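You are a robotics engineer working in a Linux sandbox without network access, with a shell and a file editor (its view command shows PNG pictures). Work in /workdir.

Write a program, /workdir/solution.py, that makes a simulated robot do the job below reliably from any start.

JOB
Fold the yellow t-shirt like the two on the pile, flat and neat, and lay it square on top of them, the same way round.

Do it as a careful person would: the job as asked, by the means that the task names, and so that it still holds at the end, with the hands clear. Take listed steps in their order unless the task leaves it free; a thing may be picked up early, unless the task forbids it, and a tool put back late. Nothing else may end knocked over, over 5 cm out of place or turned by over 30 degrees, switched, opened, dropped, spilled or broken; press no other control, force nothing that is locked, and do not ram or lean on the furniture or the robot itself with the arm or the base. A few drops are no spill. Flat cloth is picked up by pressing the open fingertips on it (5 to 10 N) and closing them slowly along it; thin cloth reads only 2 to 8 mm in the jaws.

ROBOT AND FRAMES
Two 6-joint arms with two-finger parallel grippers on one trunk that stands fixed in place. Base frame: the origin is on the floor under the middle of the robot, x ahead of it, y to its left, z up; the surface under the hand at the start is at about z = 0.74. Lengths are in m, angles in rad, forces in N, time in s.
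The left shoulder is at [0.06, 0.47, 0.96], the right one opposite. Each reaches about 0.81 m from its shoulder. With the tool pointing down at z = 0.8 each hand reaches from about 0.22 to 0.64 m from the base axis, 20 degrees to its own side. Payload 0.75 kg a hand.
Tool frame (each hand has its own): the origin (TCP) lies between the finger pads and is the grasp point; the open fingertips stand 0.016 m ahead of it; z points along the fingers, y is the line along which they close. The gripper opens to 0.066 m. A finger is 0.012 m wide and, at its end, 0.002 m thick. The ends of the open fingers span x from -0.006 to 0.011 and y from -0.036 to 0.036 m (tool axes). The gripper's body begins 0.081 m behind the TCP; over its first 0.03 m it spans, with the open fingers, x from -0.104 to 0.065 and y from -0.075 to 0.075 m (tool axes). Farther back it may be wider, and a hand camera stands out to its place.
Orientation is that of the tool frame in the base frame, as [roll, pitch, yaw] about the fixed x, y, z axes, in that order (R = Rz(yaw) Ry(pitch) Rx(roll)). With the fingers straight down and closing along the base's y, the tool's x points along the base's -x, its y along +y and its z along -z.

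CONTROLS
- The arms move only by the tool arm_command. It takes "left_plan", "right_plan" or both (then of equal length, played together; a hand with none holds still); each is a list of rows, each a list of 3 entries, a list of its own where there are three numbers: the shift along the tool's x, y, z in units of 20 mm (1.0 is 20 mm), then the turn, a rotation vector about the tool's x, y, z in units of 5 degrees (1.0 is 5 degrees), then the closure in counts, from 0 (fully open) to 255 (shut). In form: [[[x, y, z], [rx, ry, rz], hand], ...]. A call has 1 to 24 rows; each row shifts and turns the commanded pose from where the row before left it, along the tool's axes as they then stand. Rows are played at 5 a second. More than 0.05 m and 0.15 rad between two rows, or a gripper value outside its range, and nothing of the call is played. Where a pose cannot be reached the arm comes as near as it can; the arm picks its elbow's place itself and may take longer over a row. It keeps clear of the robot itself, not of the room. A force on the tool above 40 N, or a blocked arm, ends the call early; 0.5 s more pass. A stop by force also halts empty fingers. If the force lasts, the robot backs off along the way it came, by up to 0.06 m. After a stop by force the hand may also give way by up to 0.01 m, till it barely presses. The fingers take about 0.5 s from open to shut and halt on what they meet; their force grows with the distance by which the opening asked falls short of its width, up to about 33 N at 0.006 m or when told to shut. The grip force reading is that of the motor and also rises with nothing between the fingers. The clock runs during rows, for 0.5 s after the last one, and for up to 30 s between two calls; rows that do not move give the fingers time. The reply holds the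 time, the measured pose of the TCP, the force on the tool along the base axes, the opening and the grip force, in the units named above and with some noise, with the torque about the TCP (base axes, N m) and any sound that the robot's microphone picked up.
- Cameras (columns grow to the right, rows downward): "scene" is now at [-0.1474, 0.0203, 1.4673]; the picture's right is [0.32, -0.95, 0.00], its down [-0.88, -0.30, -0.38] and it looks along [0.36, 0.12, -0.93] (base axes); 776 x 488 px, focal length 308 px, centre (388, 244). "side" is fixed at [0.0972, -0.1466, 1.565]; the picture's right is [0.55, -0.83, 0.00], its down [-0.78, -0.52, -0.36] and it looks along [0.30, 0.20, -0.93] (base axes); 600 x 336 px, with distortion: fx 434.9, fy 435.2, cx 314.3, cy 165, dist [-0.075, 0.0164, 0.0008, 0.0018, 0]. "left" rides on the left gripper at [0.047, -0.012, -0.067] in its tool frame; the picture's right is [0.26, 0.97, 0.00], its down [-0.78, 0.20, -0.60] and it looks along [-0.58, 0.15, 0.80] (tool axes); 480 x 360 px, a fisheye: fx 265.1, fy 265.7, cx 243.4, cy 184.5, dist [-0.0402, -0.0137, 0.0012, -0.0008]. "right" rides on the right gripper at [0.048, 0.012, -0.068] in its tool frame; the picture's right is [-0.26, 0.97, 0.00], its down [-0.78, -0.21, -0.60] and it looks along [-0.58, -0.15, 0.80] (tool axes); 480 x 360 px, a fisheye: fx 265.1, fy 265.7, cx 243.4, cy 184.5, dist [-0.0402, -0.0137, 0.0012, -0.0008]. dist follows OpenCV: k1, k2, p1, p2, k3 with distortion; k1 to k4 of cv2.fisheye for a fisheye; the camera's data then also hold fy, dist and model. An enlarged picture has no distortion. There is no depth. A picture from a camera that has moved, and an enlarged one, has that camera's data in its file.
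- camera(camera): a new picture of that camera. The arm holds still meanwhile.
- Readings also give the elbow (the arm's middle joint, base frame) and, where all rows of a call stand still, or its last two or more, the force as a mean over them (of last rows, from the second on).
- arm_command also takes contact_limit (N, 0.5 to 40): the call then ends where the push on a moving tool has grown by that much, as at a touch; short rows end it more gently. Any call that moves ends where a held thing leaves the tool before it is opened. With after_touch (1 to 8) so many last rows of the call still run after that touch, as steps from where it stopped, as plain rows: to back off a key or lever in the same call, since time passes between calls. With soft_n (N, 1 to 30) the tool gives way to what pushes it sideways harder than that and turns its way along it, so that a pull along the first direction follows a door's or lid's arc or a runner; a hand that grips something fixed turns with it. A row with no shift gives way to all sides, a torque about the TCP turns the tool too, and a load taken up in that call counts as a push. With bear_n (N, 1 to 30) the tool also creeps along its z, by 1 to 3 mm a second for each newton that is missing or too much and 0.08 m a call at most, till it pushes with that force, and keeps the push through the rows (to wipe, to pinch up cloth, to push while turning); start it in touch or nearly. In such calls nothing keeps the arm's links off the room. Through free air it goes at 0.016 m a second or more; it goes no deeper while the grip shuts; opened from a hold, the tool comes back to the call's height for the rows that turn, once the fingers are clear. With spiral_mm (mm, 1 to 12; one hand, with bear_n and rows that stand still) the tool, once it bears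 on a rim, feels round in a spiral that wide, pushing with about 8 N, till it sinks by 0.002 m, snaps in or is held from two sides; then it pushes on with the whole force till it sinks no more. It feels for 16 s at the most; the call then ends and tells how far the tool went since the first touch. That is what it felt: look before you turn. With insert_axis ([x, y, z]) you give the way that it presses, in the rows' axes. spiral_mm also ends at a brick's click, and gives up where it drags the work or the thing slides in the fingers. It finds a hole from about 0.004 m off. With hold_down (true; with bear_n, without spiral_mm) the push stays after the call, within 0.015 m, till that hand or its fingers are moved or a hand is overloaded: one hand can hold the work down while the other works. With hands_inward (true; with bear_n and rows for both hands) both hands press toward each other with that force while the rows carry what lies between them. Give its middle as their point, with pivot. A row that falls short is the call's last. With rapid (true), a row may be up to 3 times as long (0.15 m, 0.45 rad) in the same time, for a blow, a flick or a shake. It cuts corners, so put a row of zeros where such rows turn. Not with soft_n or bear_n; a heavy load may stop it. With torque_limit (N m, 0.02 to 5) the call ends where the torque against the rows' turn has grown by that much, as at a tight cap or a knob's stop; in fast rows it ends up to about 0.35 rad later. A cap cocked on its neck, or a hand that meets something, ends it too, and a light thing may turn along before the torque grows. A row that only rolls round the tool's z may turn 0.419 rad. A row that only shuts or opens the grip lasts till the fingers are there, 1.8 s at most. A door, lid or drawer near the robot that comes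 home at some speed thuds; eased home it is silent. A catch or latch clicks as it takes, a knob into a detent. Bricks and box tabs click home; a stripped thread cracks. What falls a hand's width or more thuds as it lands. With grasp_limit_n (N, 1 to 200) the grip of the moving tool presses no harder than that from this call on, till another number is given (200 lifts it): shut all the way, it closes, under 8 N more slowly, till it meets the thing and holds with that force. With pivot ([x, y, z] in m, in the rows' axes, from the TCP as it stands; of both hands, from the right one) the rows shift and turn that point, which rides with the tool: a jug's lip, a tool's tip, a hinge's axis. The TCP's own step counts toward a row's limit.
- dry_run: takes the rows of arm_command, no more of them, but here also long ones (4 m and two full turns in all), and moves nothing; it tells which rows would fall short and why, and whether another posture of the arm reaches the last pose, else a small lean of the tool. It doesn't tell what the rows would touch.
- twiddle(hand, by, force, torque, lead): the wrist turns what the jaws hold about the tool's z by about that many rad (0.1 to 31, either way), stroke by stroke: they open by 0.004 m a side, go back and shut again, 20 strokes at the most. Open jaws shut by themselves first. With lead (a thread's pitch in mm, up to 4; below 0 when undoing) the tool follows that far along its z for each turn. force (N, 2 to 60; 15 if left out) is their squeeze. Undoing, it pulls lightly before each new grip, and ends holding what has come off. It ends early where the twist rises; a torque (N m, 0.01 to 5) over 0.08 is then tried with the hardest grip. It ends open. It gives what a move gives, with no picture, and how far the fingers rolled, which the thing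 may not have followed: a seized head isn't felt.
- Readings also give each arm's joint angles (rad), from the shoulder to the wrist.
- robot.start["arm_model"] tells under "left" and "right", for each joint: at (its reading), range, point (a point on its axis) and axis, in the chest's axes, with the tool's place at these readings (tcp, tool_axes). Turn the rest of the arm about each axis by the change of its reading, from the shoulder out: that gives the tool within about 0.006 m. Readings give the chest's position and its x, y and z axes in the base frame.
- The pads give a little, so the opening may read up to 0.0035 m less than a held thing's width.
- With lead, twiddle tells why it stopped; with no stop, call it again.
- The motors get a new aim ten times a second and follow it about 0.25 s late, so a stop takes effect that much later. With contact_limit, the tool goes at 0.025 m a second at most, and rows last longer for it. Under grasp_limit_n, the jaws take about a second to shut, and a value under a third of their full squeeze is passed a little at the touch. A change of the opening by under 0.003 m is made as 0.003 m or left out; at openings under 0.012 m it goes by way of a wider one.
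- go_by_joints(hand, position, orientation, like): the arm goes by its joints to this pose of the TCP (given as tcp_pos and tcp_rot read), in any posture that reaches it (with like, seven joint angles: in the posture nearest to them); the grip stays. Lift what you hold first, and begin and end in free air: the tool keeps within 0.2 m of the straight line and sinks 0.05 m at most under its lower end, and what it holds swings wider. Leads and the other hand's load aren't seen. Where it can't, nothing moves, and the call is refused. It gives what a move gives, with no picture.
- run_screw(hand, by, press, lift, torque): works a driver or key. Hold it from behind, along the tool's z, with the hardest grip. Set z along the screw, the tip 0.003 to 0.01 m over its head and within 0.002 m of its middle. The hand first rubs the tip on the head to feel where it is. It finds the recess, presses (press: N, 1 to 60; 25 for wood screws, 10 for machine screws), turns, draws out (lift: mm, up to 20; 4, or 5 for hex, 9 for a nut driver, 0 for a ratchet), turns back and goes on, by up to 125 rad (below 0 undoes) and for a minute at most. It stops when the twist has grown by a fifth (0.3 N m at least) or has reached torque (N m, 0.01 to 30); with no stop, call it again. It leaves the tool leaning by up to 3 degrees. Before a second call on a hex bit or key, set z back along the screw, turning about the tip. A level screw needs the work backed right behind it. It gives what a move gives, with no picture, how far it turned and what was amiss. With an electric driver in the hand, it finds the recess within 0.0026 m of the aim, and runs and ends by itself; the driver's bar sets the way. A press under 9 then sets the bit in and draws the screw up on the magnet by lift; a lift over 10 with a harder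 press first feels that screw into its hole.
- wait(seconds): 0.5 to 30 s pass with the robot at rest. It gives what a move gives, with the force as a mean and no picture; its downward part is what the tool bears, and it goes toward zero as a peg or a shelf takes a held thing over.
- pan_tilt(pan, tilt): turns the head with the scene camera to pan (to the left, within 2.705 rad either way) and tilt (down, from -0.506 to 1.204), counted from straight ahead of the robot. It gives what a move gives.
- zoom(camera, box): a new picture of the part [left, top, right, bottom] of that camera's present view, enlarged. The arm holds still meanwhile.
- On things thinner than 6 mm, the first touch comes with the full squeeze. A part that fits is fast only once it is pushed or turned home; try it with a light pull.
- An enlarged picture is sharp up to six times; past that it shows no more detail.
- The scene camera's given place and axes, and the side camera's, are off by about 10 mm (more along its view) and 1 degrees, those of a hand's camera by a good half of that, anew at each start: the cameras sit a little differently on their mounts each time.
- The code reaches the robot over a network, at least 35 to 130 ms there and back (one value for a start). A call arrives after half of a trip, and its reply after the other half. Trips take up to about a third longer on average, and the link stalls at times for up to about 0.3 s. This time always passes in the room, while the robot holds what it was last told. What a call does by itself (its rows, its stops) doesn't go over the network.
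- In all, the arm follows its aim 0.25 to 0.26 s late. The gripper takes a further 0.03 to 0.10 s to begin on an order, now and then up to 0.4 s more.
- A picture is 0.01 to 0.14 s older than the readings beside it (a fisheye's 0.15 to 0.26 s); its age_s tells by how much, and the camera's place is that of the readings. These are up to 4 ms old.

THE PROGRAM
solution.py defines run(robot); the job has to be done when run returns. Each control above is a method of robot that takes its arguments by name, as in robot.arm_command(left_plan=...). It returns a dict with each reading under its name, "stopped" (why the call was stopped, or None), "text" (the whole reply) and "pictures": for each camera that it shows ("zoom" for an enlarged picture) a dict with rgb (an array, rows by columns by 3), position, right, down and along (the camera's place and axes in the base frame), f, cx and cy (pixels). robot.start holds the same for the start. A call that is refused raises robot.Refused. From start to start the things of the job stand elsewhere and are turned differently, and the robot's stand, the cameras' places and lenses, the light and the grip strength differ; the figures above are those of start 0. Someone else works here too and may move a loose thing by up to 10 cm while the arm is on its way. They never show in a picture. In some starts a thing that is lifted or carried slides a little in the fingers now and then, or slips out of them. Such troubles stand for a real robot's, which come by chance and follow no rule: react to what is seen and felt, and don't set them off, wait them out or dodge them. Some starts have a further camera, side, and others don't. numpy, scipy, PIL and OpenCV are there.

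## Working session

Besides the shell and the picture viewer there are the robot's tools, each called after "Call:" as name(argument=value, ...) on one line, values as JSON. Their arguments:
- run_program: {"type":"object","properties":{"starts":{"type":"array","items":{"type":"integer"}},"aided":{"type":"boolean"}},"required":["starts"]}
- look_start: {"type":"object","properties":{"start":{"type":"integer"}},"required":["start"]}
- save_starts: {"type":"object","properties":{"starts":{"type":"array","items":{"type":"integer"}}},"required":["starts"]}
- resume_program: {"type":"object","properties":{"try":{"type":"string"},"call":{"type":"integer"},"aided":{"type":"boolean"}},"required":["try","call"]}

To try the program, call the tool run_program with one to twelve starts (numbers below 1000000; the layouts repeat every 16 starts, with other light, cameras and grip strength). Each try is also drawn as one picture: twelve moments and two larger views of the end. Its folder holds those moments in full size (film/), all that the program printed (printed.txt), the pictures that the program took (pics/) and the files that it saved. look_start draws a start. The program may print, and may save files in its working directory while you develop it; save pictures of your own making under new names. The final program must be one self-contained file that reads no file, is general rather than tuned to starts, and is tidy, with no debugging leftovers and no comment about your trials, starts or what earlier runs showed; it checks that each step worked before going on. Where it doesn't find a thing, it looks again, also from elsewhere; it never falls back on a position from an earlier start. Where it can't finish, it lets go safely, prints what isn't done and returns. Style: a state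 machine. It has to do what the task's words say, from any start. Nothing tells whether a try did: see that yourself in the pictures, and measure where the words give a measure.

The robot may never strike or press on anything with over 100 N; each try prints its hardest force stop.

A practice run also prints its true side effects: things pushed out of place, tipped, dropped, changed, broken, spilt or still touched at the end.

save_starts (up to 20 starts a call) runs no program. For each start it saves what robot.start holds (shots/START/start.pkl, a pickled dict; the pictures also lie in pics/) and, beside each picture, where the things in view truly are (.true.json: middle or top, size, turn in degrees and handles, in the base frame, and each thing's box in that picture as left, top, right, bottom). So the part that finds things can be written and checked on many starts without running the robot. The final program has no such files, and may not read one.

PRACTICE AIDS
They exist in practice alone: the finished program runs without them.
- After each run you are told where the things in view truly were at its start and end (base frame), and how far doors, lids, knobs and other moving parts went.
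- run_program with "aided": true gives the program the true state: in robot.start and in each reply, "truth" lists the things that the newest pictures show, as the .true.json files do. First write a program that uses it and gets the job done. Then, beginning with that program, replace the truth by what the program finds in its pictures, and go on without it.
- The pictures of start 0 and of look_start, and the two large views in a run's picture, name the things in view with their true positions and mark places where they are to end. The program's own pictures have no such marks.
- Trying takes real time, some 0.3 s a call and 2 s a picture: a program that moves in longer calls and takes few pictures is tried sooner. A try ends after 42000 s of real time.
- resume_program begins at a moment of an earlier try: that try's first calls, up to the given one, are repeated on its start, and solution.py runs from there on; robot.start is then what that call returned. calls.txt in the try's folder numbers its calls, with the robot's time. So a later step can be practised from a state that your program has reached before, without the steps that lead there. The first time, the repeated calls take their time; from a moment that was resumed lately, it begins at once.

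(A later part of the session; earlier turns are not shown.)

```bash
cd /workdir; cat dev/src/f_machine.py dev/src/z_debug.py; cat dev/x_par.py dev/x_e.py dev/x_run.py dev/build.py dev/mock.py dev/off.py dev/pick.py dev/film.py
```

```text
# ---------------------------------------------------------------- the job

PARKED = {"left": Waypoint(at([0.24, 0.5], 0.27), tool_rotation(-0.7, 0.3)),
          "right": Waypoint(at([0.24, -0.5], 0.27), tool_rotation(0.7, 0.3))}
PRESS = 0.011
CLOSING_ROWS = 5
SLEEVE_SPAN = 0.39


def letting_go(tip, way, sweep=0.025, opening=0.022):
    """Waypoints that open the fingers a little, stroke the pinched edge flat along way, and rise."""
    return [Waypoint(tip + np.r_[way * sweep * share, rise], None, opening)
            for share, rise in ((0.15, 0.0), (0.45, 0.0), (0.8, 0.0), (1.0, 0.01), (1.0, 0.04), (1.0, 0.08))]


class Folder:
    """The state machine: each state is a method that returns the next one."""

    def __init__(self, robot):
        self.robot = robot
        self.arms = Arms(robot)
        self.correction = np.zeros(6)
        self.overview = self.table = self.pile = self.shirt = self.frame = None

    # ------------------------------------------------------------ looking

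    def zoom(self, corners):
        """An enlarged picture that holds these points."""
        view = View(self.overview, self.correction)
        pixels = view.pixel(corners)
        limit = np.array(view.rgb.shape[1::-1]) - 1
        box = np.r_[np.clip(pixels.min(0), 0, limit - 20), np.clip(pixels.max(0), 20, limit)]
        picture = self.robot.zoom(camera="scene", box=[int(edge) for edge in box])["pictures"]["zoom"]
        return View(picture, self.correction)

    def zoom_on(self, centre, half, height=0.0):
        return self.zoom([at(centre + half * np.array([i, j]), height) for i in (-1, 1) for j in (-1, 1)])

    def zoom_on_table(self):
        return self.zoom([at([x, y], 0.0) for x, y in ((0.35, 0.66), (0.35, -0.66), (0.12, 0.0), (1.0, 0.0))])

    def park(self, hands=HANDS, opening=0.032):
        routes = {}
        for hand in hands:
            tip = self.arms.aim[hand].tip
            routes[hand] = [Waypoint(at(tip, max(tip[2] - TABLE_Z, 0.1))), PARKED[hand]._replace(opening=opening)]
        self.arms.move(routes)

    def see_pile(self, wide):
        rough = find_pile(wide, [0.5, 0.0], 0.65, 0.003)
        pile = rough and find_pile(self.zoom_on(rough.frame.origin, 0.16, 0.03), rough.frame.origin, 0.17, 0.00125)
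        if not pile:
            raise StepFailed("the pile is not in view")
        self.pile = pile

    def look(self, height=0.004):
        """Takes the hands out of the way and finds the shirt anew."""
        self.park()
        wide = self.zoom_on_table()
        outline = Shirt(Plan(wide, [0.5, 0.0], 0.65, 0.004, height)).outline
        centre, half = (outline.min(0) + outline.max(0)) / 2, np.ptp(outline, axis=0).max() / 2 + 0.05
        self.shirt = Shirt(Plan(self.zoom_on(centre, half - 0.02, height), centre, half, 0.00125, height))
        show(self)  #D
        return wide

    # ------------------------------------------------------------ handling

    def pinch(self, grips, level=0.0):
        """Pinches up the cloth on the table or on the pile, and returns where the fingers met."""
        chosen = choose_postures(grips, self.pile, level)
        if not chosen:
            raise StepFailed("the shirt lies out of reach")
        log("   pinch", *[f"{h} meet {grips[h].meet} place {p.place} cost {p.cost:.2f} fingers {p.rot.apply(UP)} y {p.rot.apply([0, 1, 0])}" for h, p in chosen.items()])  #D
        self.arms.move({hand: [Waypoint(at(place, level + 0.09), rot, grips[hand].width),
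                               Waypoint(at(place, level + 0.045), rot)] for hand, (_, place, rot) in chosen.items()})
        old = self.shirt.plan
        view = self.zoom_on(old.centre, old.count * old.cell)
        if self.shirt.has_moved(Plan(view, old.centre, old.count * old.cell, 0.002, level + 0.004)):
            raise StepFailed("the shirt was moved")
        drift = {hand: 0.7 * self.arms.lag(hand)[:2] for hand in grips}
        tipped = {hand: grip.width / 2 * np.sin(grip.roll) for hand, grip in grips.items()}
        self.arms.move({hand: [Waypoint(at(chosen[hand].place - drift[hand], level + tipped[hand] + rise))
                               for rise in (0.016, 0.005, -0.002)] for hand in grips})
        routes = {}
        for hand, grip in grips.items():
            start = self.arms.aim[hand].tip
            low = self.arms.measured(hand).tip[2] - PRESS
            routes[hand] = [Waypoint(np.r_[start[:2], low])] * 3
            for share in np.linspace(0, 1, CLOSING_ROWS + 1)[1:]:
                xy = start[:2] + (grip.meet - chosen[hand].place) * share
                routes[hand].append(Waypoint(np.r_[xy, low + (0.003 - tipped[hand]) * share], None, grip.width * (1 - share)))
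            routes[hand].append(Waypoint(at(xy, level + 0.03), None, 0.0))
        if STUDY: self.arms.move({h: r[:1] for h, r in routes.items()}); [keep(self.robot.camera(camera=h)["pictures"][h]["rgb"], "down") for h in grips]; routes = {h: r[3:] for h, r in routes.items()}  #D
        try:
            self.arms.move(routes)
        except StepFailed:
            self.arms.move({hand: [Waypoint(self.arms.aim[hand].tip + 0.002 * UP, None, 0.0), route[-1]]
                            for hand, route in routes.items()})
        if STUDY: [keep(self.robot.camera(camera=h)["pictures"][h]["rgb"], "shut") for h in grips]  #D
        self.check_hold(grips)
        return {hand: grip.meet for hand, grip in grips.items()}

    def check_hold(self, hands):
        for hand in hands:
            if self.arms.measured(hand).opening < 0.0006:
                raise StepFailed(f"the {hand} hand holds no cloth")

    def carry(self, frame, span, path, slope=0.0):
        """Both hands, span apart across a frame's axis, go through (v, height) along it."""
        routes = {}
        for (hand, side), own in zip(sides_for(frame.v).items(), SIDES):
            rot = tool_rotation(angle_of(-side * frame.u) + own * 0.17, 0.35)
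            routes[hand] = [Waypoint(at(frame.world([side * span / 2, v]), height + own * slope), rot) for v, height in path]
        self.arms.move(routes)
        self.check_hold(HANDS)

    def stretch(self, spot, v, span):
        """Draws the hands apart till the shirt is taut between them, and returns how far apart they are."""
        for span in np.r_[np.arange(span, SLEEVE_SPAN - 0.01, 0.03), SLEEVE_SPAN]:
            self.carry(spot, span, [(v, 0.34)])
            reached = np.linalg.norm(self.arms.measured("left").tip - self.arms.measured("right").tip)
            if reached < span - 0.024:
                return reached + 0.01
        return span

    def lift(self, hands, height):
        self.arms.move({hand: [Waypoint(at(self.arms.aim[hand].tip, height))] for hand in hands})

    def let_go(self, ways):
        self.arms.move({hand: letting_go(self.arms.aim[hand].tip, way) for hand, way in ways.items()})

    def for_both(self, grips):
        """Two grips, each given to the hand that is better placed for it."""
        choices = [dict(zip(HANDS, order)) for order in (grips, grips[::-1])]
        choices = [c for c in choices if (c["left"].meet - c["right"].meet)[1] > -0.03]
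        rated = [(choose_postures(choice, self.pile), choice) for choice in choices]
        rated = [(cost_of(postures.values()), choice) for postures, choice in rated if postures]
        if not rated:
            raise StepFailed("the shirt lies out of reach")
        return min(rated, key=lambda item: item[0])[1]

    def see_hanging(self):
        """The shirt as it hangs, drawn on the level of the hands."""
        tips = np.array([self.arms.measured(hand).tip for hand in HANDS])
        middle, across = tips.mean(0), unit(tips[0] - tips[1]) * 0.3
        view = self.zoom([middle + across, middle - across, middle + 0.08 * UP, middle - 0.42 * UP])
        keep(view.rgb, "hang"); self.hangs = getattr(self, "hangs", []) + [(view.picture, tips)]  #D
        return Shirt(Plan(view, middle[:2] - [0.08, 0.0], 0.32, 0.002, middle[2] - TABLE_Z))

    # ------------------------------------------------------------ states

    def survey(self):
        """Finds the table, then sets the camera right by the fingertips, seen against bare table."""
        self.robot.pan_tilt(pan=0.0, tilt=HEAD_TILT)
        self.park(opening=0.0)
        self.overview = self.robot.camera(camera="scene")["pictures"]["scene"]
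        wide = self.zoom_on_table()
        table = find_table(Plan(wide, [0.5, 0.0], 0.65, 0.004, 0.0))
        if table is None:
            raise StepFailed("the table is not in view")
        sightings = []
        for x, half in ((0.52, 0.11), (0.38, 0.13)):
            places = [[x + dx, y] for dx in np.arange(0, 0.11, 0.02) for y in (0.03, -0.02, -0.07)]
            ends = at([0, 0], 0.12) + np.pad(np.array(places)[:, None] + [[0, half], [0, -half]], [(0, 0), (0, 0), (0, 1)])
            clear = np.minimum(depth_in(table, wide.place(wide.pixel(ends), 0.0)).min(1), 0.06)
            self.arms.move({hand: [Waypoint(tip, tool_rotation(-side * 1.25, 0.6))]
                            for hand, side, tip in zip(HANDS, SIDES, ends[clear.argmax()])})
            view = self.zoom_on(ends[clear.argmax()].mean(0)[:2], half + 0.08, 0.12)
            for hand in HANDS:
                pixel = find_fingertip(view, self.arms.measured(hand))
                if pixel is not None:
                    sightings.append((hand, self.arms.measured(hand).tip, view.picture, pixel))
        correction, offsets, worst = solve_camera(sightings)
        log("   camera", len(sightings), correction, offsets, worst)  #D
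        if len(sightings) < 3 or worst > 0.008:
            raise StepFailed("the fingertips were not seen clearly")
        self.correction = correction
        self.arms.shift_readings(offsets)
        self.table = View(wide.picture, correction).place(wide.pixel([at(corner, 0.0) for corner in table]), 0.0)
        return self.assess

    def assess(self):
        """Chooses the next step by how the shirt lies."""
        self.see_pile(self.look())
        hem = self.shirt.match(HEM_PATTERN)
        log(f"   hem {hem.score:.2f} area {self.shirt.area:.3f} print", self.shirt.shows_print, "frame", hem.frame.origin, hem.frame.v)  #D
        if hem.score > 0.7 and self.shirt.area > 0.06:
            collar = self.shirt.collar(hem.frame)
            log(f"   collar {collar.score:.4f} at", hem.frame.local(collar.frame.origin), collar.frame.v)  #D
            self.frame, self.collar = hem.frame, collar.frame
            return self.hang_by_crease if collar.score > 0.004 and self.shirt.shows_print else self.hang_by_hem
        self.frame, score = self.shirt.match(UPPER_PATTERN)
        log(f"   upper {score:.2f}")  #D
        return self.hang_by_sleeves if score > 0.53 and self.shirt.area > 0.05 else self.open_heap

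    def open_heap(self):
        """Takes the shirt by its two far ends."""
        self.pinch(self.for_both([end_grip(*end) for end in self.shirt.far_ends()]))
        return self.spread

    def hang_by_sleeves(self):
        """Takes the shirt by the ends of its sleeves."""
        ends = [self.shirt.sleeve_end(self.frame, side) for side in SIDES]
        self.pinch(self.for_both([edge_grip(end, self.shirt.way_out(end)) for end in ends]))
        return self.spread

    def spread(self):
        """Lets the shirt hang between the hands till it has fallen open, and lays it down away from the robot."""
        spot = opening_spot(self.table, self.pile, SLEEVE_SPAN)
        log("   spot", spot.origin, spot.v)  #D
        span = np.clip(np.linalg.norm(self.arms.aim["left"].tip - self.arms.aim["right"].tip), 0.24, SLEEVE_SPAN)
        self.lift(HANDS, 0.13)
        self.carry(spot, span, [(-0.25, 0.3)])
        for slope in (0.13, -0.13, None):
            span = self.stretch(spot, -0.25, span)
            self.see_hanging()  #D
            if span > SLEEVE_SPAN - 0.035 or slope is None:
                break
            self.carry(spot, 0.16, [(-0.2, 0.36)])
            self.carry(spot, 0.16, [(-0.2, 0.36)] + [(-0.15, 0.39), (-0.24, 0.33)] * 3, slope * 0.7)
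            span = 0.24
        self.spot, self.span = spot, span
        return self.lay_open

    def lay_open(self):
        """Lays the body down away from the robot, then draws back, which turns the collar out from under it."""
        spot = self.spot
        self.carry(spot, self.span, LAY_OPEN)
        self.let_go({"left": spot.u, "right": -spot.u})
        return self.assess

    def hang_by_hem(self):
        """Hangs the shirt from the corners of its hem and lays it down on its back."""
        frame = self.frame
        held = self.pinch(self.for_both([edge_grip(frame.world([side * HEM_GRIP, LENGTH]), frame.v) for side in SIDES]))
        span = np.linalg.norm(held["left"] - held["right"]) + 0.004
        self.lift(HANDS, 0.1)
        spot = hem_spot(self.table, self.pile, 0.0)
        self.carry(spot, span, [(0.06, 0.3), (0.08, 0.43)])
        if not self.see_hanging().shows_print:
            spot = hem_spot(self.table, self.pile, np.pi)
        log("   spot", spot.origin, spot.v, span)  #D
        end = LENGTH - 0.02
        self.carry(spot, span, [(-0.02, 0.41), (-0.02, 0.38), (0.035, 0.33), (end - 0.03, 0.04), (end, 0.015)])
        self.let_go({hand: spot.v for hand in HANDS})
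        return self.assess

    def hang_by_crease(self):
        """Takes the shirt at both ends of the line along which one side is to be folded under."""
        options = []
        for side, (collar_hand, hem_hand) in itertools.product(SIDES, (HANDS, HANDS[::-1])):
            shoulder = self.collar.world([side * CREASE, self.shirt.end_edge(self.collar, -1, side * CREASE)])
            hem = self.frame.world([side * CREASE, self.shirt.end_edge(self.frame, 1, side * CREASE)])
            grips = {collar_hand: edge_grip(shoulder, -self.collar.v, SHOULDER_DEPTH), hem_hand: edge_grip(hem, self.frame.v, HEM_DEPTH)}
            postures = choose_postures(grips, self.pile)
            if postures and (grips["left"].meet - grips["right"].meet)[1] > -0.1:
                spot, cost = strip_spot(self.table, self.pile, side, collar_hand, hem_hand)
                log("   option", side, collar_hand, f"{cost_of(postures.values()):.2f} {cost:.2f}", spot.origin, spot.v)  #D
                options.append((cost_of(postures.values()) + 10 * cost, side, grips, spot))
        if not options:
            raise StepFailed("the shirt lies out of reach")
        _, self.side, grips, self.spot = min(options, key=lambda option: option[0])
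        self.pinch(grips)
        self.ends = dict(zip(grips, (0.026 + SHOULDER_DEPTH, LENGTH - HEM_DEPTH)))
        return self.tuck_sides

    def along_crease(self, frame, path, speed=0.24):
        """The hands at the crease's ends go through (u, height) across a frame."""
        routes = {}
        for (hand, v), end in zip(self.ends.items(), (-1, 1)):
            yaw = azimuth(hand, frame.world([0.0, v]))
            square = angle_of(frame.u) + np.pi * (frame.u @ heading(yaw) < 0)
< truncated lines 273-327 >
...  keep(self.zoom_on(pile.origin, 0.15, 0.06).rgb, "laid")  #D
        self.arms.move({hand: letting_go(self.arms.aim[hand].tip, side * pile.u, 0.045, 0.03) for hand, side in sides_for(pile.v).items()})
        return self.check_pile

    def check_pile(self):
        self.look(PILE_HEIGHT + PACKET_HEIGHT / 2)
        box = Box(true_outline(self.shirt.plan, self.shirt.outline, PACKET_HEIGHT), self.pile.frame.v)
        points = self.pile.frame.local(box.outline)
        log("   result size", box.size, "off", self.pile.frame.local(box.frame.origin), "turn", np.degrees(wrap(angle_of(box.frame.v) - angle_of(self.pile.frame.v))), points.min(0), points.max(0), "pile", self.pile.size)  #D
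        return None

    def recover(self):
        """Lays down what a hand still holds, drawing it out over the table, and lets go."""
        holding = [hand for hand in HANDS if self.arms.aim[hand].opening < 0.003 and self.arms.measured(hand).opening > 0.0006]
        for hand in HANDS:
            if hand not in holding:
                self.arms.move({hand: [Waypoint(None, None, 0.032)]})
                self.park([hand])
        if holding:
            self.arms.move({hand: [Waypoint(at(self.arms.aim[hand].tip, 0.04)), Waypoint(None, None, 0.032)] for hand in holding})
        return self.assess if self.table is not None else self.survey

    def run(self, state=None):
        state, failures = state or self.survey, 0
        for _ in range(30):
            try:
                checkpoint(self, state)  #D
                state = state()
            except StepFailed as failure:
                log("   FAILED", failure)  #D
                failures += 1
                state = self.recover if failures < 4 else None
            if state is None:
                return


def run(robot):
    Folder(robot).run()
import time as _time, os as _os, pickle as _pickle
np.set_printoptions(precision=3, suppress=True, linewidth=200)
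_t0 = _time.time(); _logf = open('log.txt', 'a'); _shots = []
def log(*a): print(*a, file=_logf, flush=True)
def log_move(arms, rows):
    r = arms.reading
    log(f"  . t={r['time_s']} real={_time.time()-_t0:.0f} n={len(rows)}", *[f"{h[0]}:{arms.measured(h).tip} lag{np.round(arms.lag(h)*1000).astype(int)} F{np.round(r[h+'_ft_force']).astype(int)} o={r[h+'_opening']*1000:.1f}" for h in rows[0]])
def log_truth(reply, tag=''):
    t = [x for x in reply.get('truth') or [] if 'own_corners' in x]
    if t: log('   truth', tag, t[0]['own_corners'], t[0]['neck'], 'open', t[0]['lies_open'], 'top', t[0]['top_z'])
def keep(rgb, tag='', S=390):
    im = np.ascontiguousarray(rgb[:, :, ::-1]); cv2.imwrite(f'v{len(_shots):02d}_{tag.split(" ")[0]}.jpg', im); k = min(S/im.shape[1], S/im.shape[0])
    im = cv2.resize(im, None, fx=k, fy=k, interpolation=cv2.INTER_AREA)[:S, :S]
    o = np.zeros((S, S, 3), np.uint8); o[:im.shape[0], :im.shape[1]] = im
    cv2.putText(o, f"{len(_shots)} {tag}", (3, 14), 0, .48, (255, 0, 0), 2); _shots.append(o)
    t = _shots + [o*0]*(-len(_shots) % 4)
    cv2.imwrite('mont0.jpg', np.vstack([np.hstack(t[i:i+4]) for i in range(0, len(t), 4)]))
def dump(name, obj): _pickle.dump(obj, open(name + '.pkl', 'wb'))
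def start_no():
    import re; return int(re.search(r'start(\d+)', _os.getcwd()).group(1))
class Counted:
    def __init__(s, r, n=0): s.r = r; s.start = r.start; s.n = n; s.last = r.start; s.Refused = getattr(r, 'Refused', Exception)
    def __getattr__(s, k):
        def f(**kw):
            out = getattr(s.r, k)(**kw); s.n += 1; s.last = out; return out
        return f
def show(m, tag=None):
    P = m.shirt.plan; im = P.rgb.copy()
    if m.pile: cv2.polylines(im, [np.round(P.pixel(m.pile.corners())).astype(np.int32)], True, (255, 0, 0), 1)
    keep(im, tag or m.state_name); log_truth(m.robot.last, 'look')
def checkpoint(m, state):
    m.state_name = state.__name__; n = getattr(m.robot, 'n', 0)
    log(f"STATE {state.__name__} call={n} t={m.arms.reading['time_s']} real={_time.time()-_t0:.0f}")
    def plain(x):
        if isinstance(x, Waypoint): return ('Waypoint', tuple(x))
        if isinstance(x, (Frame, Box, Shirt, Plan, View, Arms)): return (type(x).__name__, {k: plain(v) for k, v in vars(x).items() if k not in ('robot', 'xy')})
        if isinstance(x, dict): return {k: plain(v) for k, v in x.items()}
        return x
    dump(f'ck{n:03d}', {k: plain(v) for k, v in vars(m).items() if k != 'robot'})
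def restore(m, path):
    def rich(x):
        if isinstance(x, tuple) and len(x) == 2 and isinstance(x[0], str):
            if x[0] == 'Waypoint': return Waypoint(*x[1])
            o = object.__new__(globals()[x[0]]); vars(o).update(rich(x[1]))
            if x[0] == 'Plan':
                st = (o.count - np.arange(2*o.count))*o.cell; o.xy = np.stack(np.meshgrid(o.centre[0]+st, o.centre[1]+st, indexing='ij'), -1)
            return o
        if isinstance(x, dict): return {k: rich(v) for k, v in x.items()}
        return x
    vars(m).update(rich(_pickle.load(open(path, 'rb')))); m.arms.robot = m.robot
    return getattr(m, m.state_name, None)

class Still:
    """answers moves with the present reading, to rebuild the commanded pose after a resume"""
    def __init__(s, r): s.r = r
    def arm_command(s, **k): return s.r
def resumed(robot, run, n, ck=None):
    c = Counted(robot, n); m = Folder(c) if 'left_tcp_pos' in robot.start else None
    if m is None: c.start = c.wait(seconds=.5); m = Folder(c)
    reading = c.start; state = restore(m, f'/workdir/runs/{run}/ck{(n if ck is None else ck):03d}.pkl'); m.arms.reading = reading
    return m, state
def go(m, state, stop=()):
    try:
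        while state:
            checkpoint(m, state)
            if state.__name__ in stop: break
            state = state()
    except Exception:
        import traceback; log(traceback.format_exc())
STUDY=False; HALF_LENGTH=.205; SHOULDER_DEPTH=.018; HEM_DEPTH=.026; TAUT=.004; SIDE_DEPTH=.03; SIDE_ROLL=.5
LAY_OPEN=[(-0.3,0.31),(-0.23,0.25),(0.05,0.125),(0.03,0.085),(-0.035,0.02)]
TUCK=[(0.09,0.34),(0.06,0.28),(-0.1,0.181),(-0.06,0.145),(0.05,0.04),(0.085,0.015)]
STUDY=True
def run(robot):
    m,s=resumed(robot,'015_start9',44)
    go(m,s)
HALF_FOLD='hem2'; HALF_RISE=.1; PACKET_TIP=.15; PACKET_DEPTH=.026; TRANSFER=1; HEM_CREASE=.088; SLEEVE_CREASE=.094; SLEEVE_SWEEP=.025
VARIANTS={11:dict(HALF_FOLD='hem2'),13:dict(HALF_FOLD='top2',PACKET_TIP=.2,SLEEVE_SWEEP=.012),20:dict(HALF_FOLD='hem2',TRANSFER=2,PACKET_TIP=.1,SLEEVE_SWEEP=.012),
 6:dict(HALF_FOLD='top2',TRANSFER=2,PACKET_TIP=.2),3:dict(HALF_FOLD='hem1',HEM_CREASE=.074,SLEEVE_SWEEP=.04),9:dict(HALF_FOLD='top2',PACKET_TIP=.6,SLEEVE_SWEEP=.04)}
_assess=Folder.assess
def assess(m):
    m.assessed=getattr(m,'assessed',0)+1
    return _assess(m) if m.assessed<6 else None
Folder.assess=assess
def run(robot):
    globals().update(VARIANTS.get(start_no(),{}))
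    try: Folder(Counted(robot)).run()
    except Exception:
        import traceback; log(traceback.format_exc())
"""build.py final | dev [extra.py]  -> solution.py ;  lib -> dev/sol.py"""
import sys,glob,re
mode=sys.argv[1]
parts=[open(f).read() for f in sorted(glob.glob('/workdir/dev/src/[a-y]*.py'))]
src='\n\n'.join(parts)
if mode=='final':
    src=''.join(l for l in src.splitlines(True) if not l.rstrip().endswith('#D'))
else:
    src+='\n\n'+open('/workdir/dev/src/z_debug.py').read()
    for f in sys.argv[2:]: src+='\n\n'+open(f).read()
compile(src,'solution.py','exec')
open('/workdir/dev/sol.py' if mode=='lib' else '/workdir/solution.py','w').write(src)
"""kinematic mock: checks row limits, reach and python errors; the shirt is a polygon set by state"""
import sys; sys.path.insert(0,'/workdir/dev')
from off import *
import sol
HALF=np.array([(.025,.004),(.046,0),(.056,.011),(.14,.048),(.215,.1),(.18,.165),(.145,.165),(.145,.385)]); FOLD=np.array([(.025,.009),(.046,0),(.056,.013),(.086,.03),(.086,.385)])
CORN=np.vstack([HALF[:-1],[(.085,.385)]]); MIRROR=int(os.environ.get('MIRROR',0))
def shape(a,b): return np.vstack([a,b[::-1]*[-1,1]])
UPS=np.array([(.025,.009),(.046,0),(.056,.013),(.13,.035),(.215,.04),(.19,.11),(.145,.11),(.145,.31)])
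CAM=dict(position=np.array([-.119,0,1.493]),right=np.array([0,-1.,0]),down=np.array([-.7513,0,-.66]),along=np.array([.66,0,-.7513]),f=308.,cx=388.,cy=244.)
class Mock:
    Refused=Exception
    def __init__(s,n):
        D=pickle.load(open(f'../runs/005_start{n}/data.pkl','rb')); v=View(D['wide']); s.table=find_table(Plan(v,[.5,0],.65,.004,0)); s.pile=find_pile(v,[.5,0],.65,.003).outline
        s.poly=Shirt(Plan(v,[.45,0],.5,.002)).outline; s.h=.004; s.print=None; s.t=0
        s.p={h:np.array([.33,y,1.02]) for h,y in zip(HANDS,(.11,-.15))}; s.R={h:tool_rotation(0) for h in HANDS}; s.o={h:.066 for h in HANDS}; s.start=s.reply(); s.worst=1; s.gap=1; s.hit={}
    def reply(s,**k):
        r=dict(stopped=None,text='',time_s=round(s.t,1),**k)
        for h in HANDS: r.update({h+'_tcp_pos':s.p[h].copy(),h+'_tcp_rot':s.R[h].as_euler('xyz'),h+'_opening':max(s.o[h],.003),h+'_ft_force':[0,0,0]})
        return r
    def pan_tilt(s,**k): return s.reply()
    def wait(s,seconds): return s.reply()
    def arm_command(s,**k):
        plans={h:k[h+'_plan'] for h in HANDS if h+'_plan' in k}; n=len(list(plans.values())[0]); assert n<=24 and all(len(p)==n for p in plans.values()); s.t+=.2*n+.6; m=3 if k.get('rapid') else 1
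        for i in range(n):
            for h,p in plans.items():
                d,w,g=p[i]; assert np.linalg.norm(d)*.02<=.05*m and np.linalg.norm(w)*np.radians(5)<=.15*m and 0<=g<=255,(d,w,g)
                s.p[h]=s.p[h]+s.R[h].apply(d)*.02; s.R[h]=s.R[h]*Rotation.from_rotvec(np.array(w)*np.radians(5)); s.o[h]=.066*(1-g/255)
                s.worst=min(s.worst,reach_margin(h,s.tip(h),s.R[h]))
                H=hand_points(s.tip(h),s.R[h]); box=Box(s.pile,[1,0]).corners()
                for name,d in(('deck',np.minimum(DECK_X-H[:,0],DECK_Z-H[:,2]).max()),('table',(TABLE_Z-H[:,2]).max()),('pile',np.minimum(depth_in(box,H),TABLE_Z+.045-H[:,2]).max())):
                    if d>0: s.hit[name,s.state,h]=round(max(s.hit.get((name,s.state,h),0),d),3)
            s.gap=min(s.gap,hands_gap(*[(s.tip(h),s.R[h]) for h in HANDS]))
        return s.reply()
    def tip(s,h): return s.p[h]+s.R[h].apply(FINGERTIP)
    def render(s,c):
        c=dict(c,rgb=np.full((488,776,3),(70,50,45),np.uint8)); v=View(c)
        def fill(P,col): cv2.fillPoly(c['rgb'],[np.round(v.pixel(P)*16).astype(np.int32)],col,cv2.LINE_AA,4)
        fill([at(p,0) for p in s.table],(200,155,110)); fill([at(p,.03) for p in s.pile],(90,125,175)); fill([at(p,s.h) for p in s.poly],(215,180,55))
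        if s.print is not None: fill([at(s.print+.02*heading(a),s.h) for a in range(6)],(50,60,130))
        for h in HANDS:
            if s.o[h]<.001 and s.state=='survey': fill(s.tip(h)+s.R[h].apply([[0,0,0],[0,.04,-.07],[0,-.04,-.07]]),(40,40,40))
        return c
    def camera(s,camera): return s.reply(pictures={'scene':s.render(CAM)})
    def zoom(s,camera,box):
        k=min(776/(box[2]-box[0]),488/(box[3]-box[1])); return s.reply(pictures={'zoom':s.render(dict(CAM,f=308*k,cx=388+(388-(box[0]+box[2])/2)*k,cy=244+(244-(box[1]+box[3])/2)*k))})
def play(n):
    r=Mock(n); r.state=None; seq=[]
    def ck(m,state):
        prev,new=r.state,state.__name__; r.state=m.state_name=new; seq.append(new); log('STATE',new,r.t)
        if new=='recover': return
        if prev=='lay_open':
            f=Frame(m.spot.world([0,.06]),-m.spot.v); H=HALF.copy(); H[-1,1]=.27
            if MIRROR: f=hem_spot(m.table,m.pile,0.); H=HALF
            r.poly=f.world(shape(H,H)); r.print=f.world([0,.08])
        if prev=='lay_strip': r.f=m.spot; r.poly=r.f.world(shape(FOLD,FOLD)); r.print=r.f.world([0,.08])
        if prev=='lay_on_pile': r.poly=r.pile; r.h=.05; r.print=None
    sol.checkpoint=ck; c=Counted(r); Folder(c).run(); print(n,f't={r.t:.0f} reach {r.worst:.4f} gap {r.gap:.3f}',' '.join(x[:6] for x in seq),r.hit, np.round(getattr(r,'f',Frame([0,0],[1,0])).origin,2),np.round(getattr(r,'f',Frame([0,0],[1,0])).v,2))
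if __name__=='__main__':
    sol.keep=lambda *a,**k:None
    Folder.see_hanging=lambda m:type('S',(),{'shows_print':MIRROR})
    for a in sys.argv[1:]:
        if '=' in a: k,v=a.split('='); setattr(sol,k,eval(v) if v[0] in 'TF0123456789.' else v)
        else: open('log.txt','a').write(f'=== {a}\n'); play(int(a))
import sys,os; sys.path.insert(0,'/workdir/dev'); os.chdir('/workdir/tmp')
from sol import *
import pickle,json,glob,re
def loadpic(f):
    j=json.load(open(f[:-4]+'.json'))
    j={k:(np.array(v) if isinstance(v,list) else v) for k,v in j.items()}; j['rgb']=cv2.imread(f)[:,:,::-1].copy(); return j
def zooms(run): return sorted(glob.glob(f'/workdir/runs/{run}/pics/*zoom.png'))
def draw(im,P,xy,c,closed=True): cv2.polylines(im,[np.round(P.pixel(xy)).astype(np.int32)],closed,c,1)
def dots(im,P,xy,c,r=2):
    for p in np.round(P.pixel(np.reshape(xy,(-1,2)))).astype(int): cv2.circle(im,tuple(int(v) for v in p),r,c,-1)
def sheet(T,n,f='a.jpg'):
    h=max(t.shape[0] for t in T); w=max(t.shape[1] for t in T); T=[np.pad(t,((0,h-t.shape[0]),(0,w-t.shape[1]),(0,0))) for t in T]; T+=[T[0]*0]*(-len(T)%n)
    cv2.imwrite('/workdir/tmp/'+f,np.vstack([np.hstack(T[i:i+n]) for i in range(0,len(T),n)]))
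def ck(run,n):
    m=object.__new__(Folder); m.robot=None; restore(m,f'/workdir/runs/{run}/ck{n:03d}.pkl'); return m
def cks(run): return [int(f[-7:-4]) for f in sorted(glob.glob(f'/workdir/runs/{run}/ck*.pkl'))]
"""pick.py cols size run:i,j,k ...  -> tmp/a.jpg"""
import sys,cv2,glob,numpy as np
cols,S=int(sys.argv[1]),int(sys.argv[2]); T=[]
for a in sys.argv[3:]:
    r,ids=a.split(':')
    for d in sorted(glob.glob(f'/workdir/runs/{r}')):
        fs=sorted(glob.glob(d+'/v[0-9]*.jpg'))
        sel=[f for f in fs if any((i.isdigit() and int(i)==int(f.split('/')[-1][1:3])) or (not i.isdigit() and i in f.split('/')[-1]) for i in ids.split(','))]
        for f in sel:
            im=cv2.imread(f); k=min(S/im.shape[1],S/im.shape[0]); im=cv2.resize(im,None,fx=k,fy=k,interpolation=cv2.INTER_AREA)[:S,:S]
            o=np.zeros((S,S,3),np.uint8); o[:im.shape[0],:im.shape[1]]=im
            cv2.putText(o,d.split('/')[-1].replace('start','')+' '+f.split('/')[-1][1:-4],(3,13),0,.42,(255,0,0),1); T.append(o)
T+=[T[0]*0]*(-len(T)%cols)
cv2.imwrite('/workdir/tmp/a.jpg',np.vstack([np.hstack(T[i:i+cols]) for i in range(0,len(T),cols)]))
"""film.py cols w run:i,j ... (film frames)"""
import sys,cv2,glob,numpy as np
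cols,W=int(sys.argv[1]),int(sys.argv[2]); T=[]
for a in sys.argv[3:]:
    r,ids=a.split(':'); fs=sorted(glob.glob(f'/workdir/runs/{r}/film/*.png')+glob.glob(f'/workdir/runs/{r}/film/*.jpg'))
    for i in ids.split(','):
        im=cv2.imread(fs[int(i)]); im=cv2.resize(im,(W,W*3//4),interpolation=cv2.INTER_AREA); cv2.putText(im,r+' '+fs[int(i)].split('/')[-1],(3,13),0,.42,(0,255,255),1); T.append(im)
T+=[T[0]*0]*(-len(T)%cols)
cv2.imwrite('/workdir/tmp/a.jpg',np.vstack([np.hstack(T[i:i+cols]) for i in range(0,len(T),cols)]))
```

```bash
cd /workdir; sed -n 262,335p dev/src/f_machine.py; ls runs/016_start9 runs/016_start9/film runs/015_start9; grep -v "^  \. " runs/016_start9/log.txt; cat runs/016_start9/log.txt | head -40
```

```text
        _, self.side, grips, self.spot = min(options, key=lambda option: option[0])
        self.pinch(grips)
        self.ends = dict(zip(grips, (0.026 + SHOULDER_DEPTH, LENGTH - HEM_DEPTH)))
        return self.tuck_sides

    def along_crease(self, frame, path, speed=0.24):
        """The hands at the crease's ends go through (u, height) across a frame."""
        routes = {}
        for (hand, v), end in zip(self.ends.items(), (-1, 1)):
            yaw = azimuth(hand, frame.world([0.0, v]))
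            square = angle_of(frame.u) + np.pi * (frame.u @ heading(yaw) < 0)
            rot = tool_rotation(square + np.clip(wrap(yaw - square), -0.4, 0.4), 0.35)
            routes[hand] = [Waypoint(at(frame.world([u, v + end * TAUT]), height), rot) for u, height in path]
        self.arms.move(routes, speed)
        self.check_hold(HANDS)

    def tuck_sides(self):
        """Lets the shirt hang from the crease, lays its far side down and the body over that."""
        path = tucking_path(self.side)
        self.lift(HANDS, 0.08)
        self.along_crease(self.spot, [(self.side * 0.04, 0.2), path[0]])
        keep(self.zoom_on(self.spot.world([0, .2]), .2, .2).rgb, "crease"); checkpoint(self, self.lay_strip)  #D
        return self.lay_strip()

    def lay_strip(self):
        path = tucking_path(self.side)
        self.along_crease(self.spot, path[1:3], 0.18); keep(self.zoom_on(self.spot.world([0, .2]), .2, .1).rgb, "turn"); path = path[2:]  #D
        self.along_crease(self.spot, path[1:], 0.18)
        self.let_go({hand: end * self.spot.v for hand, end in zip(self.ends, (-1, 1))})
        return self.check_strip

    def check_strip(self):
        self.see_pile(self.look(0.008))
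        box = Box(self.shirt.outline, self.spot.v)
        self.frame = Frame(box.frame.world([0.0, box.frame.local(box.outline)[:, 1].min()]), box.frame.v)
        log("   strip", box.size, self.frame.origin, self.frame.v, "ends", *[f"{self.shirt.end_edge(self.frame, e, 0.0):.3f}" for e in (-1, 1)])  #D
        for side in SIDES: log("   edge", side, (1000 * self.shirt.side_edge(self.frame, side, 0.04, 0.37)[::3]).round())  #D
        return self.take_strip

    def take_strip(self):
        """Takes the strip by both sides at half its length."""
        frame, grips = self.frame, {}
        for hand, side in sides_for(frame.v).items():
            edge = self.shirt.side_edge(frame, side, HALF_LENGTH - 0.01, HALF_LENGTH + 0.01).mean()
            grips[hand] = edge_grip(frame.world([side * edge, HALF_LENGTH]), side * frame.u, SIDE_DEPTH, 0.15, SIDE_ROLL)
        held = self.pinch(grips)
        self.span = np.linalg.norm(held["left"] - held["right"])
        return self.lay_on_pile

    def lay_on_pile(self):
        """Lifts the strip, so that it hangs folded in half, and lays it on the pile, collar first."""
        pile, length = self.pile.frame, HALF_LENGTH - 0.006
        turn = Rotation.from_rotvec(UP * wrap(angle_of(pile.v) - angle_of(self.frame.v)))
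        rots = {hand: turn * self.arms.aim[hand].rot for hand in HANDS}
        end = length / 2
        path = [(-end - 0.015, length + 0.03), (-end - 0.015, length - 0.01), (-end + 0.015, length - 0.04),
                (end - 0.04, 0.05), (end - 0.008, 0.02)]
        laying = {hand: [Waypoint(at(pile.world([side * self.span / 2, v]), PILE_HEIGHT + height), rots[hand]) for v, height in path]
                  for hand, side in sides_for(pile.v).items()}
        self.lift(HANDS, 0.27)
        keep(self.zoom_on(self.frame.world([0, .2]), 0.14, 0.17).rgb, "packet")  #D
        self.arms.move({hand: route[:1] for hand, route in laying.items()})
        keep(self.zoom_on(pile.origin, 0.16, 0.15).rgb, "over")  #D
        self.check_hold(HANDS)
        self.arms.move({hand: route[1:] for hand, route in laying.items()}, 0.15)
        keep(self.zoom_on(pile.origin, 0.15, 0.06).rgb, "laid")  #D
        self.arms.move({hand: letting_go(self.arms.aim[hand].tip, side * pile.u, 0.045, 0.03) for hand, side in sides_for(pile.v).items()})
        return self.check_pile

    def check_pile(self):
        self.look(PILE_HEIGHT + PACKET_HEIGHT / 2)
        box = Box(true_outline(self.shirt.plan, self.shirt.outline, PACKET_HEIGHT), self.pile.frame.v)
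        points = self.pile.frame.local(box.outline)
        log("   result size", box.size, "off", self.pile.frame.local(box.frame.origin), "turn", np.degrees(wrap(angle_of(box.frame.v) - angle_of(self.pile.frame.v))), points.min(0), points.max(0), "pile", self.pile.size)  #D
runs/015_start9:
calls.txt
ck025.pkl
ck029.pkl
ck033.pkl
ck036.pkl
ck040.pkl
ck044.pkl
film
film.png
log.txt
mont0.jpg
pics
printed.txt
solution.py
v00_assess.jpg
v01_crease.jpg
v02_turn.jpg
v03_check_strip.jpg

runs/016_start9:
calls.txt
ck044.pkl
ck054.pkl
ck061.pkl
film
film.png
log.txt
mont0.jpg
pics
printed.txt
solution.py
v00_down.jpg
v01_down.jpg
v02_shut.jpg
v03_shut.jpg
v04_packet.jpg
v05_over.jpg
v06_laid.jpg
v07_check_pile.jpg

runs/016_start9/film:
00_24s.png
01_30s.png
02_37s.png
03_37s.png
04_44s.png
05_49s.png
06_55s.png
07_60s.png
08_68s.png
09_68s.png
10_74s.png
11_78s.png
STATE take_strip call=44 t=55.1 real=418
   pinch left meet [0.464 0.08 ] place [0.464 0.101] cost 0.24 fingers [ 0.272 -0.472 -0.838] y [ 0.119  0.881 -0.458] right meet [ 0.466 -0.01 ] place [ 0.467 -0.031] cost 0.25 fingers [ 0.247  0.486 -0.838] y [-0.165  0.874  0.458]
   TEXT ['time_s: 61.6', "left joints allow a turn about the tool's z of: [2.967, -3.142]", "right joints allow a turn about the tool's z of: [2.793, -3.316]", 'stops so far: 1, the hardest at 40 N', 'stopped in row 4 (right hand): the force on the tool passed its limit at 40 N (the readings are from after the stop); the commanded pose is now the measured one']
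STATE lay_on_pile call=54 t=63.1 real=532
STATE check_pile call=61 t=73.8 real=794
   truth look [[0.418, -0.212, 0.782], [0.431, -0.379, 0.771], [0.451, -0.299, 0.783], [0.402, -0.267, 0.805]] [0.482, -0.269, 0.788] open 0.33 top 0.84
   result size [0.205 0.227] off [ 0.002 -0.001] turn 0.9999999999999887 [-0.106 -0.118] [0.107 0.114] pile [0.169 0.183]
STATE take_strip call=44 t=55.1 real=418
   pinch left meet [0.464 0.08 ] place [0.464 0.101] cost 0.24 fingers [ 0.272 -0.472 -0.838] y [ 0.119  0.881 -0.458] right meet [ 0.466 -0.01 ] place [ 0.467 -0.031] cost 0.25 fingers [ 0.247  0.486 -0.838] y [-0.165  0.874  0.458]
  . t=58.3 real=432 n=13 l:[0.462 0.1   0.788] lag[-2 -1  3] F[-5  4  4] o=47.8 r:[ 0.466 -0.033  0.784] lag[-1 -2 -1] F[-8 -7  2] o=47.6
  . t=59.6 real=445 n=3 l:[0.462 0.099 0.753] lag[-3 -3  3] F[-5  4  6] o=47.8 r:[ 0.468 -0.03   0.754] lag[ 0 -1  4] F[-11 -10  12] o=47.6
  . t=60.3 real=460 n=1 l:[0.464 0.098 0.753] lag[-1 -4 11] F[-10  10  17] o=47.6 r:[ 0.47  -0.03   0.754] lag[ 2  0 11] F[-13 -12  16] o=47.6
  . t=61.6 real=491 n=6 l:[0.466 0.095 0.744] lag[  0  14 -26] F[ 8 -6 -5] o=8.8 r:[ 0.471 -0.027  0.746] lag[  3 -19 -24] F[ 3  4 -1] o=10.0
   TEXT ['time_s: 61.6', "left joints allow a turn about the tool's z of: [2.967, -3.142]", "right joints allow a turn about the tool's z of: [2.793, -3.316]", 'stops so far: 1, the hardest at 40 N', 'stopped in row 4 (right hand): the force on the tool passed its limit at 40 N (the readings are from after the stop); the commanded pose is now the measured one']
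  . t=63.1 real=525 n=2 l:[0.461 0.088 0.758] lag[ -4   8 -12] F[ 2 -3 -7] o=2.8 r:[ 0.465 -0.015  0.757] lag[ -2  -7 -13] F[ 1  0 -7] o=2.4
STATE lay_on_pile call=54 t=63.1 real=532
  . t=64.8 real=565 n=5 l:[0.463 0.083 0.998] lag[ -2   2 -12] F[ 2 -2 -5] o=2.8 r:[ 0.466 -0.013  0.996] lag[ -1  -4 -14] F[ 1  1 -6] o=2.4
  . t=67.7 real=632 n=11 l:[ 0.474 -0.22   1.007] lag[ 2  2 -2] F[-8 17  1] o=2.4 r:[ 0.493 -0.312  1.006] lag[ 2 -2 -3] F[12  2  0] o=2.4
  . t=71.7 real=740 n=17 l:[ 0.276 -0.263  0.806] lag[5 2 6] F[ 0 -1  4] o=2.4 r:[ 0.295 -0.35   0.806] lag[5 3 6] F[1 0 4] o=2.4
  . t=73.8 real=794 n=6 l:[ 0.264 -0.214  0.859] lag[  2   7 -21] F[ 1 -3 -6] o=29.6 r:[ 0.295 -0.396  0.877] lag[-4  1 -3] F[-1  1 -6] o=29.6
STATE check_pile call=61 t=73.8 real=794
  . t=77.7 real=805 n=17 l:[0.238 0.5   1.011] lag[-2  0  1] F[-3 -2 -5] o=32.4 r:[ 0.239 -0.5    1.006] lag[-1  0 -4] F[ 2  0 -6] o=32.4
   truth look [[0.418, -0.212, 0.782], [0.431, -0.379, 0.771], [0.451, -0.299, 0.783], [0.402, -0.267, 0.805]] [0.482, -0.269, 0.788] open 0.33 top 0.84
   result size [0.205 0.227] off [ 0.002 -0.001] turn 0.9999999999999887 [-0.106 -0.118] [0.107 0.114] pile [0.169 0.183]
```

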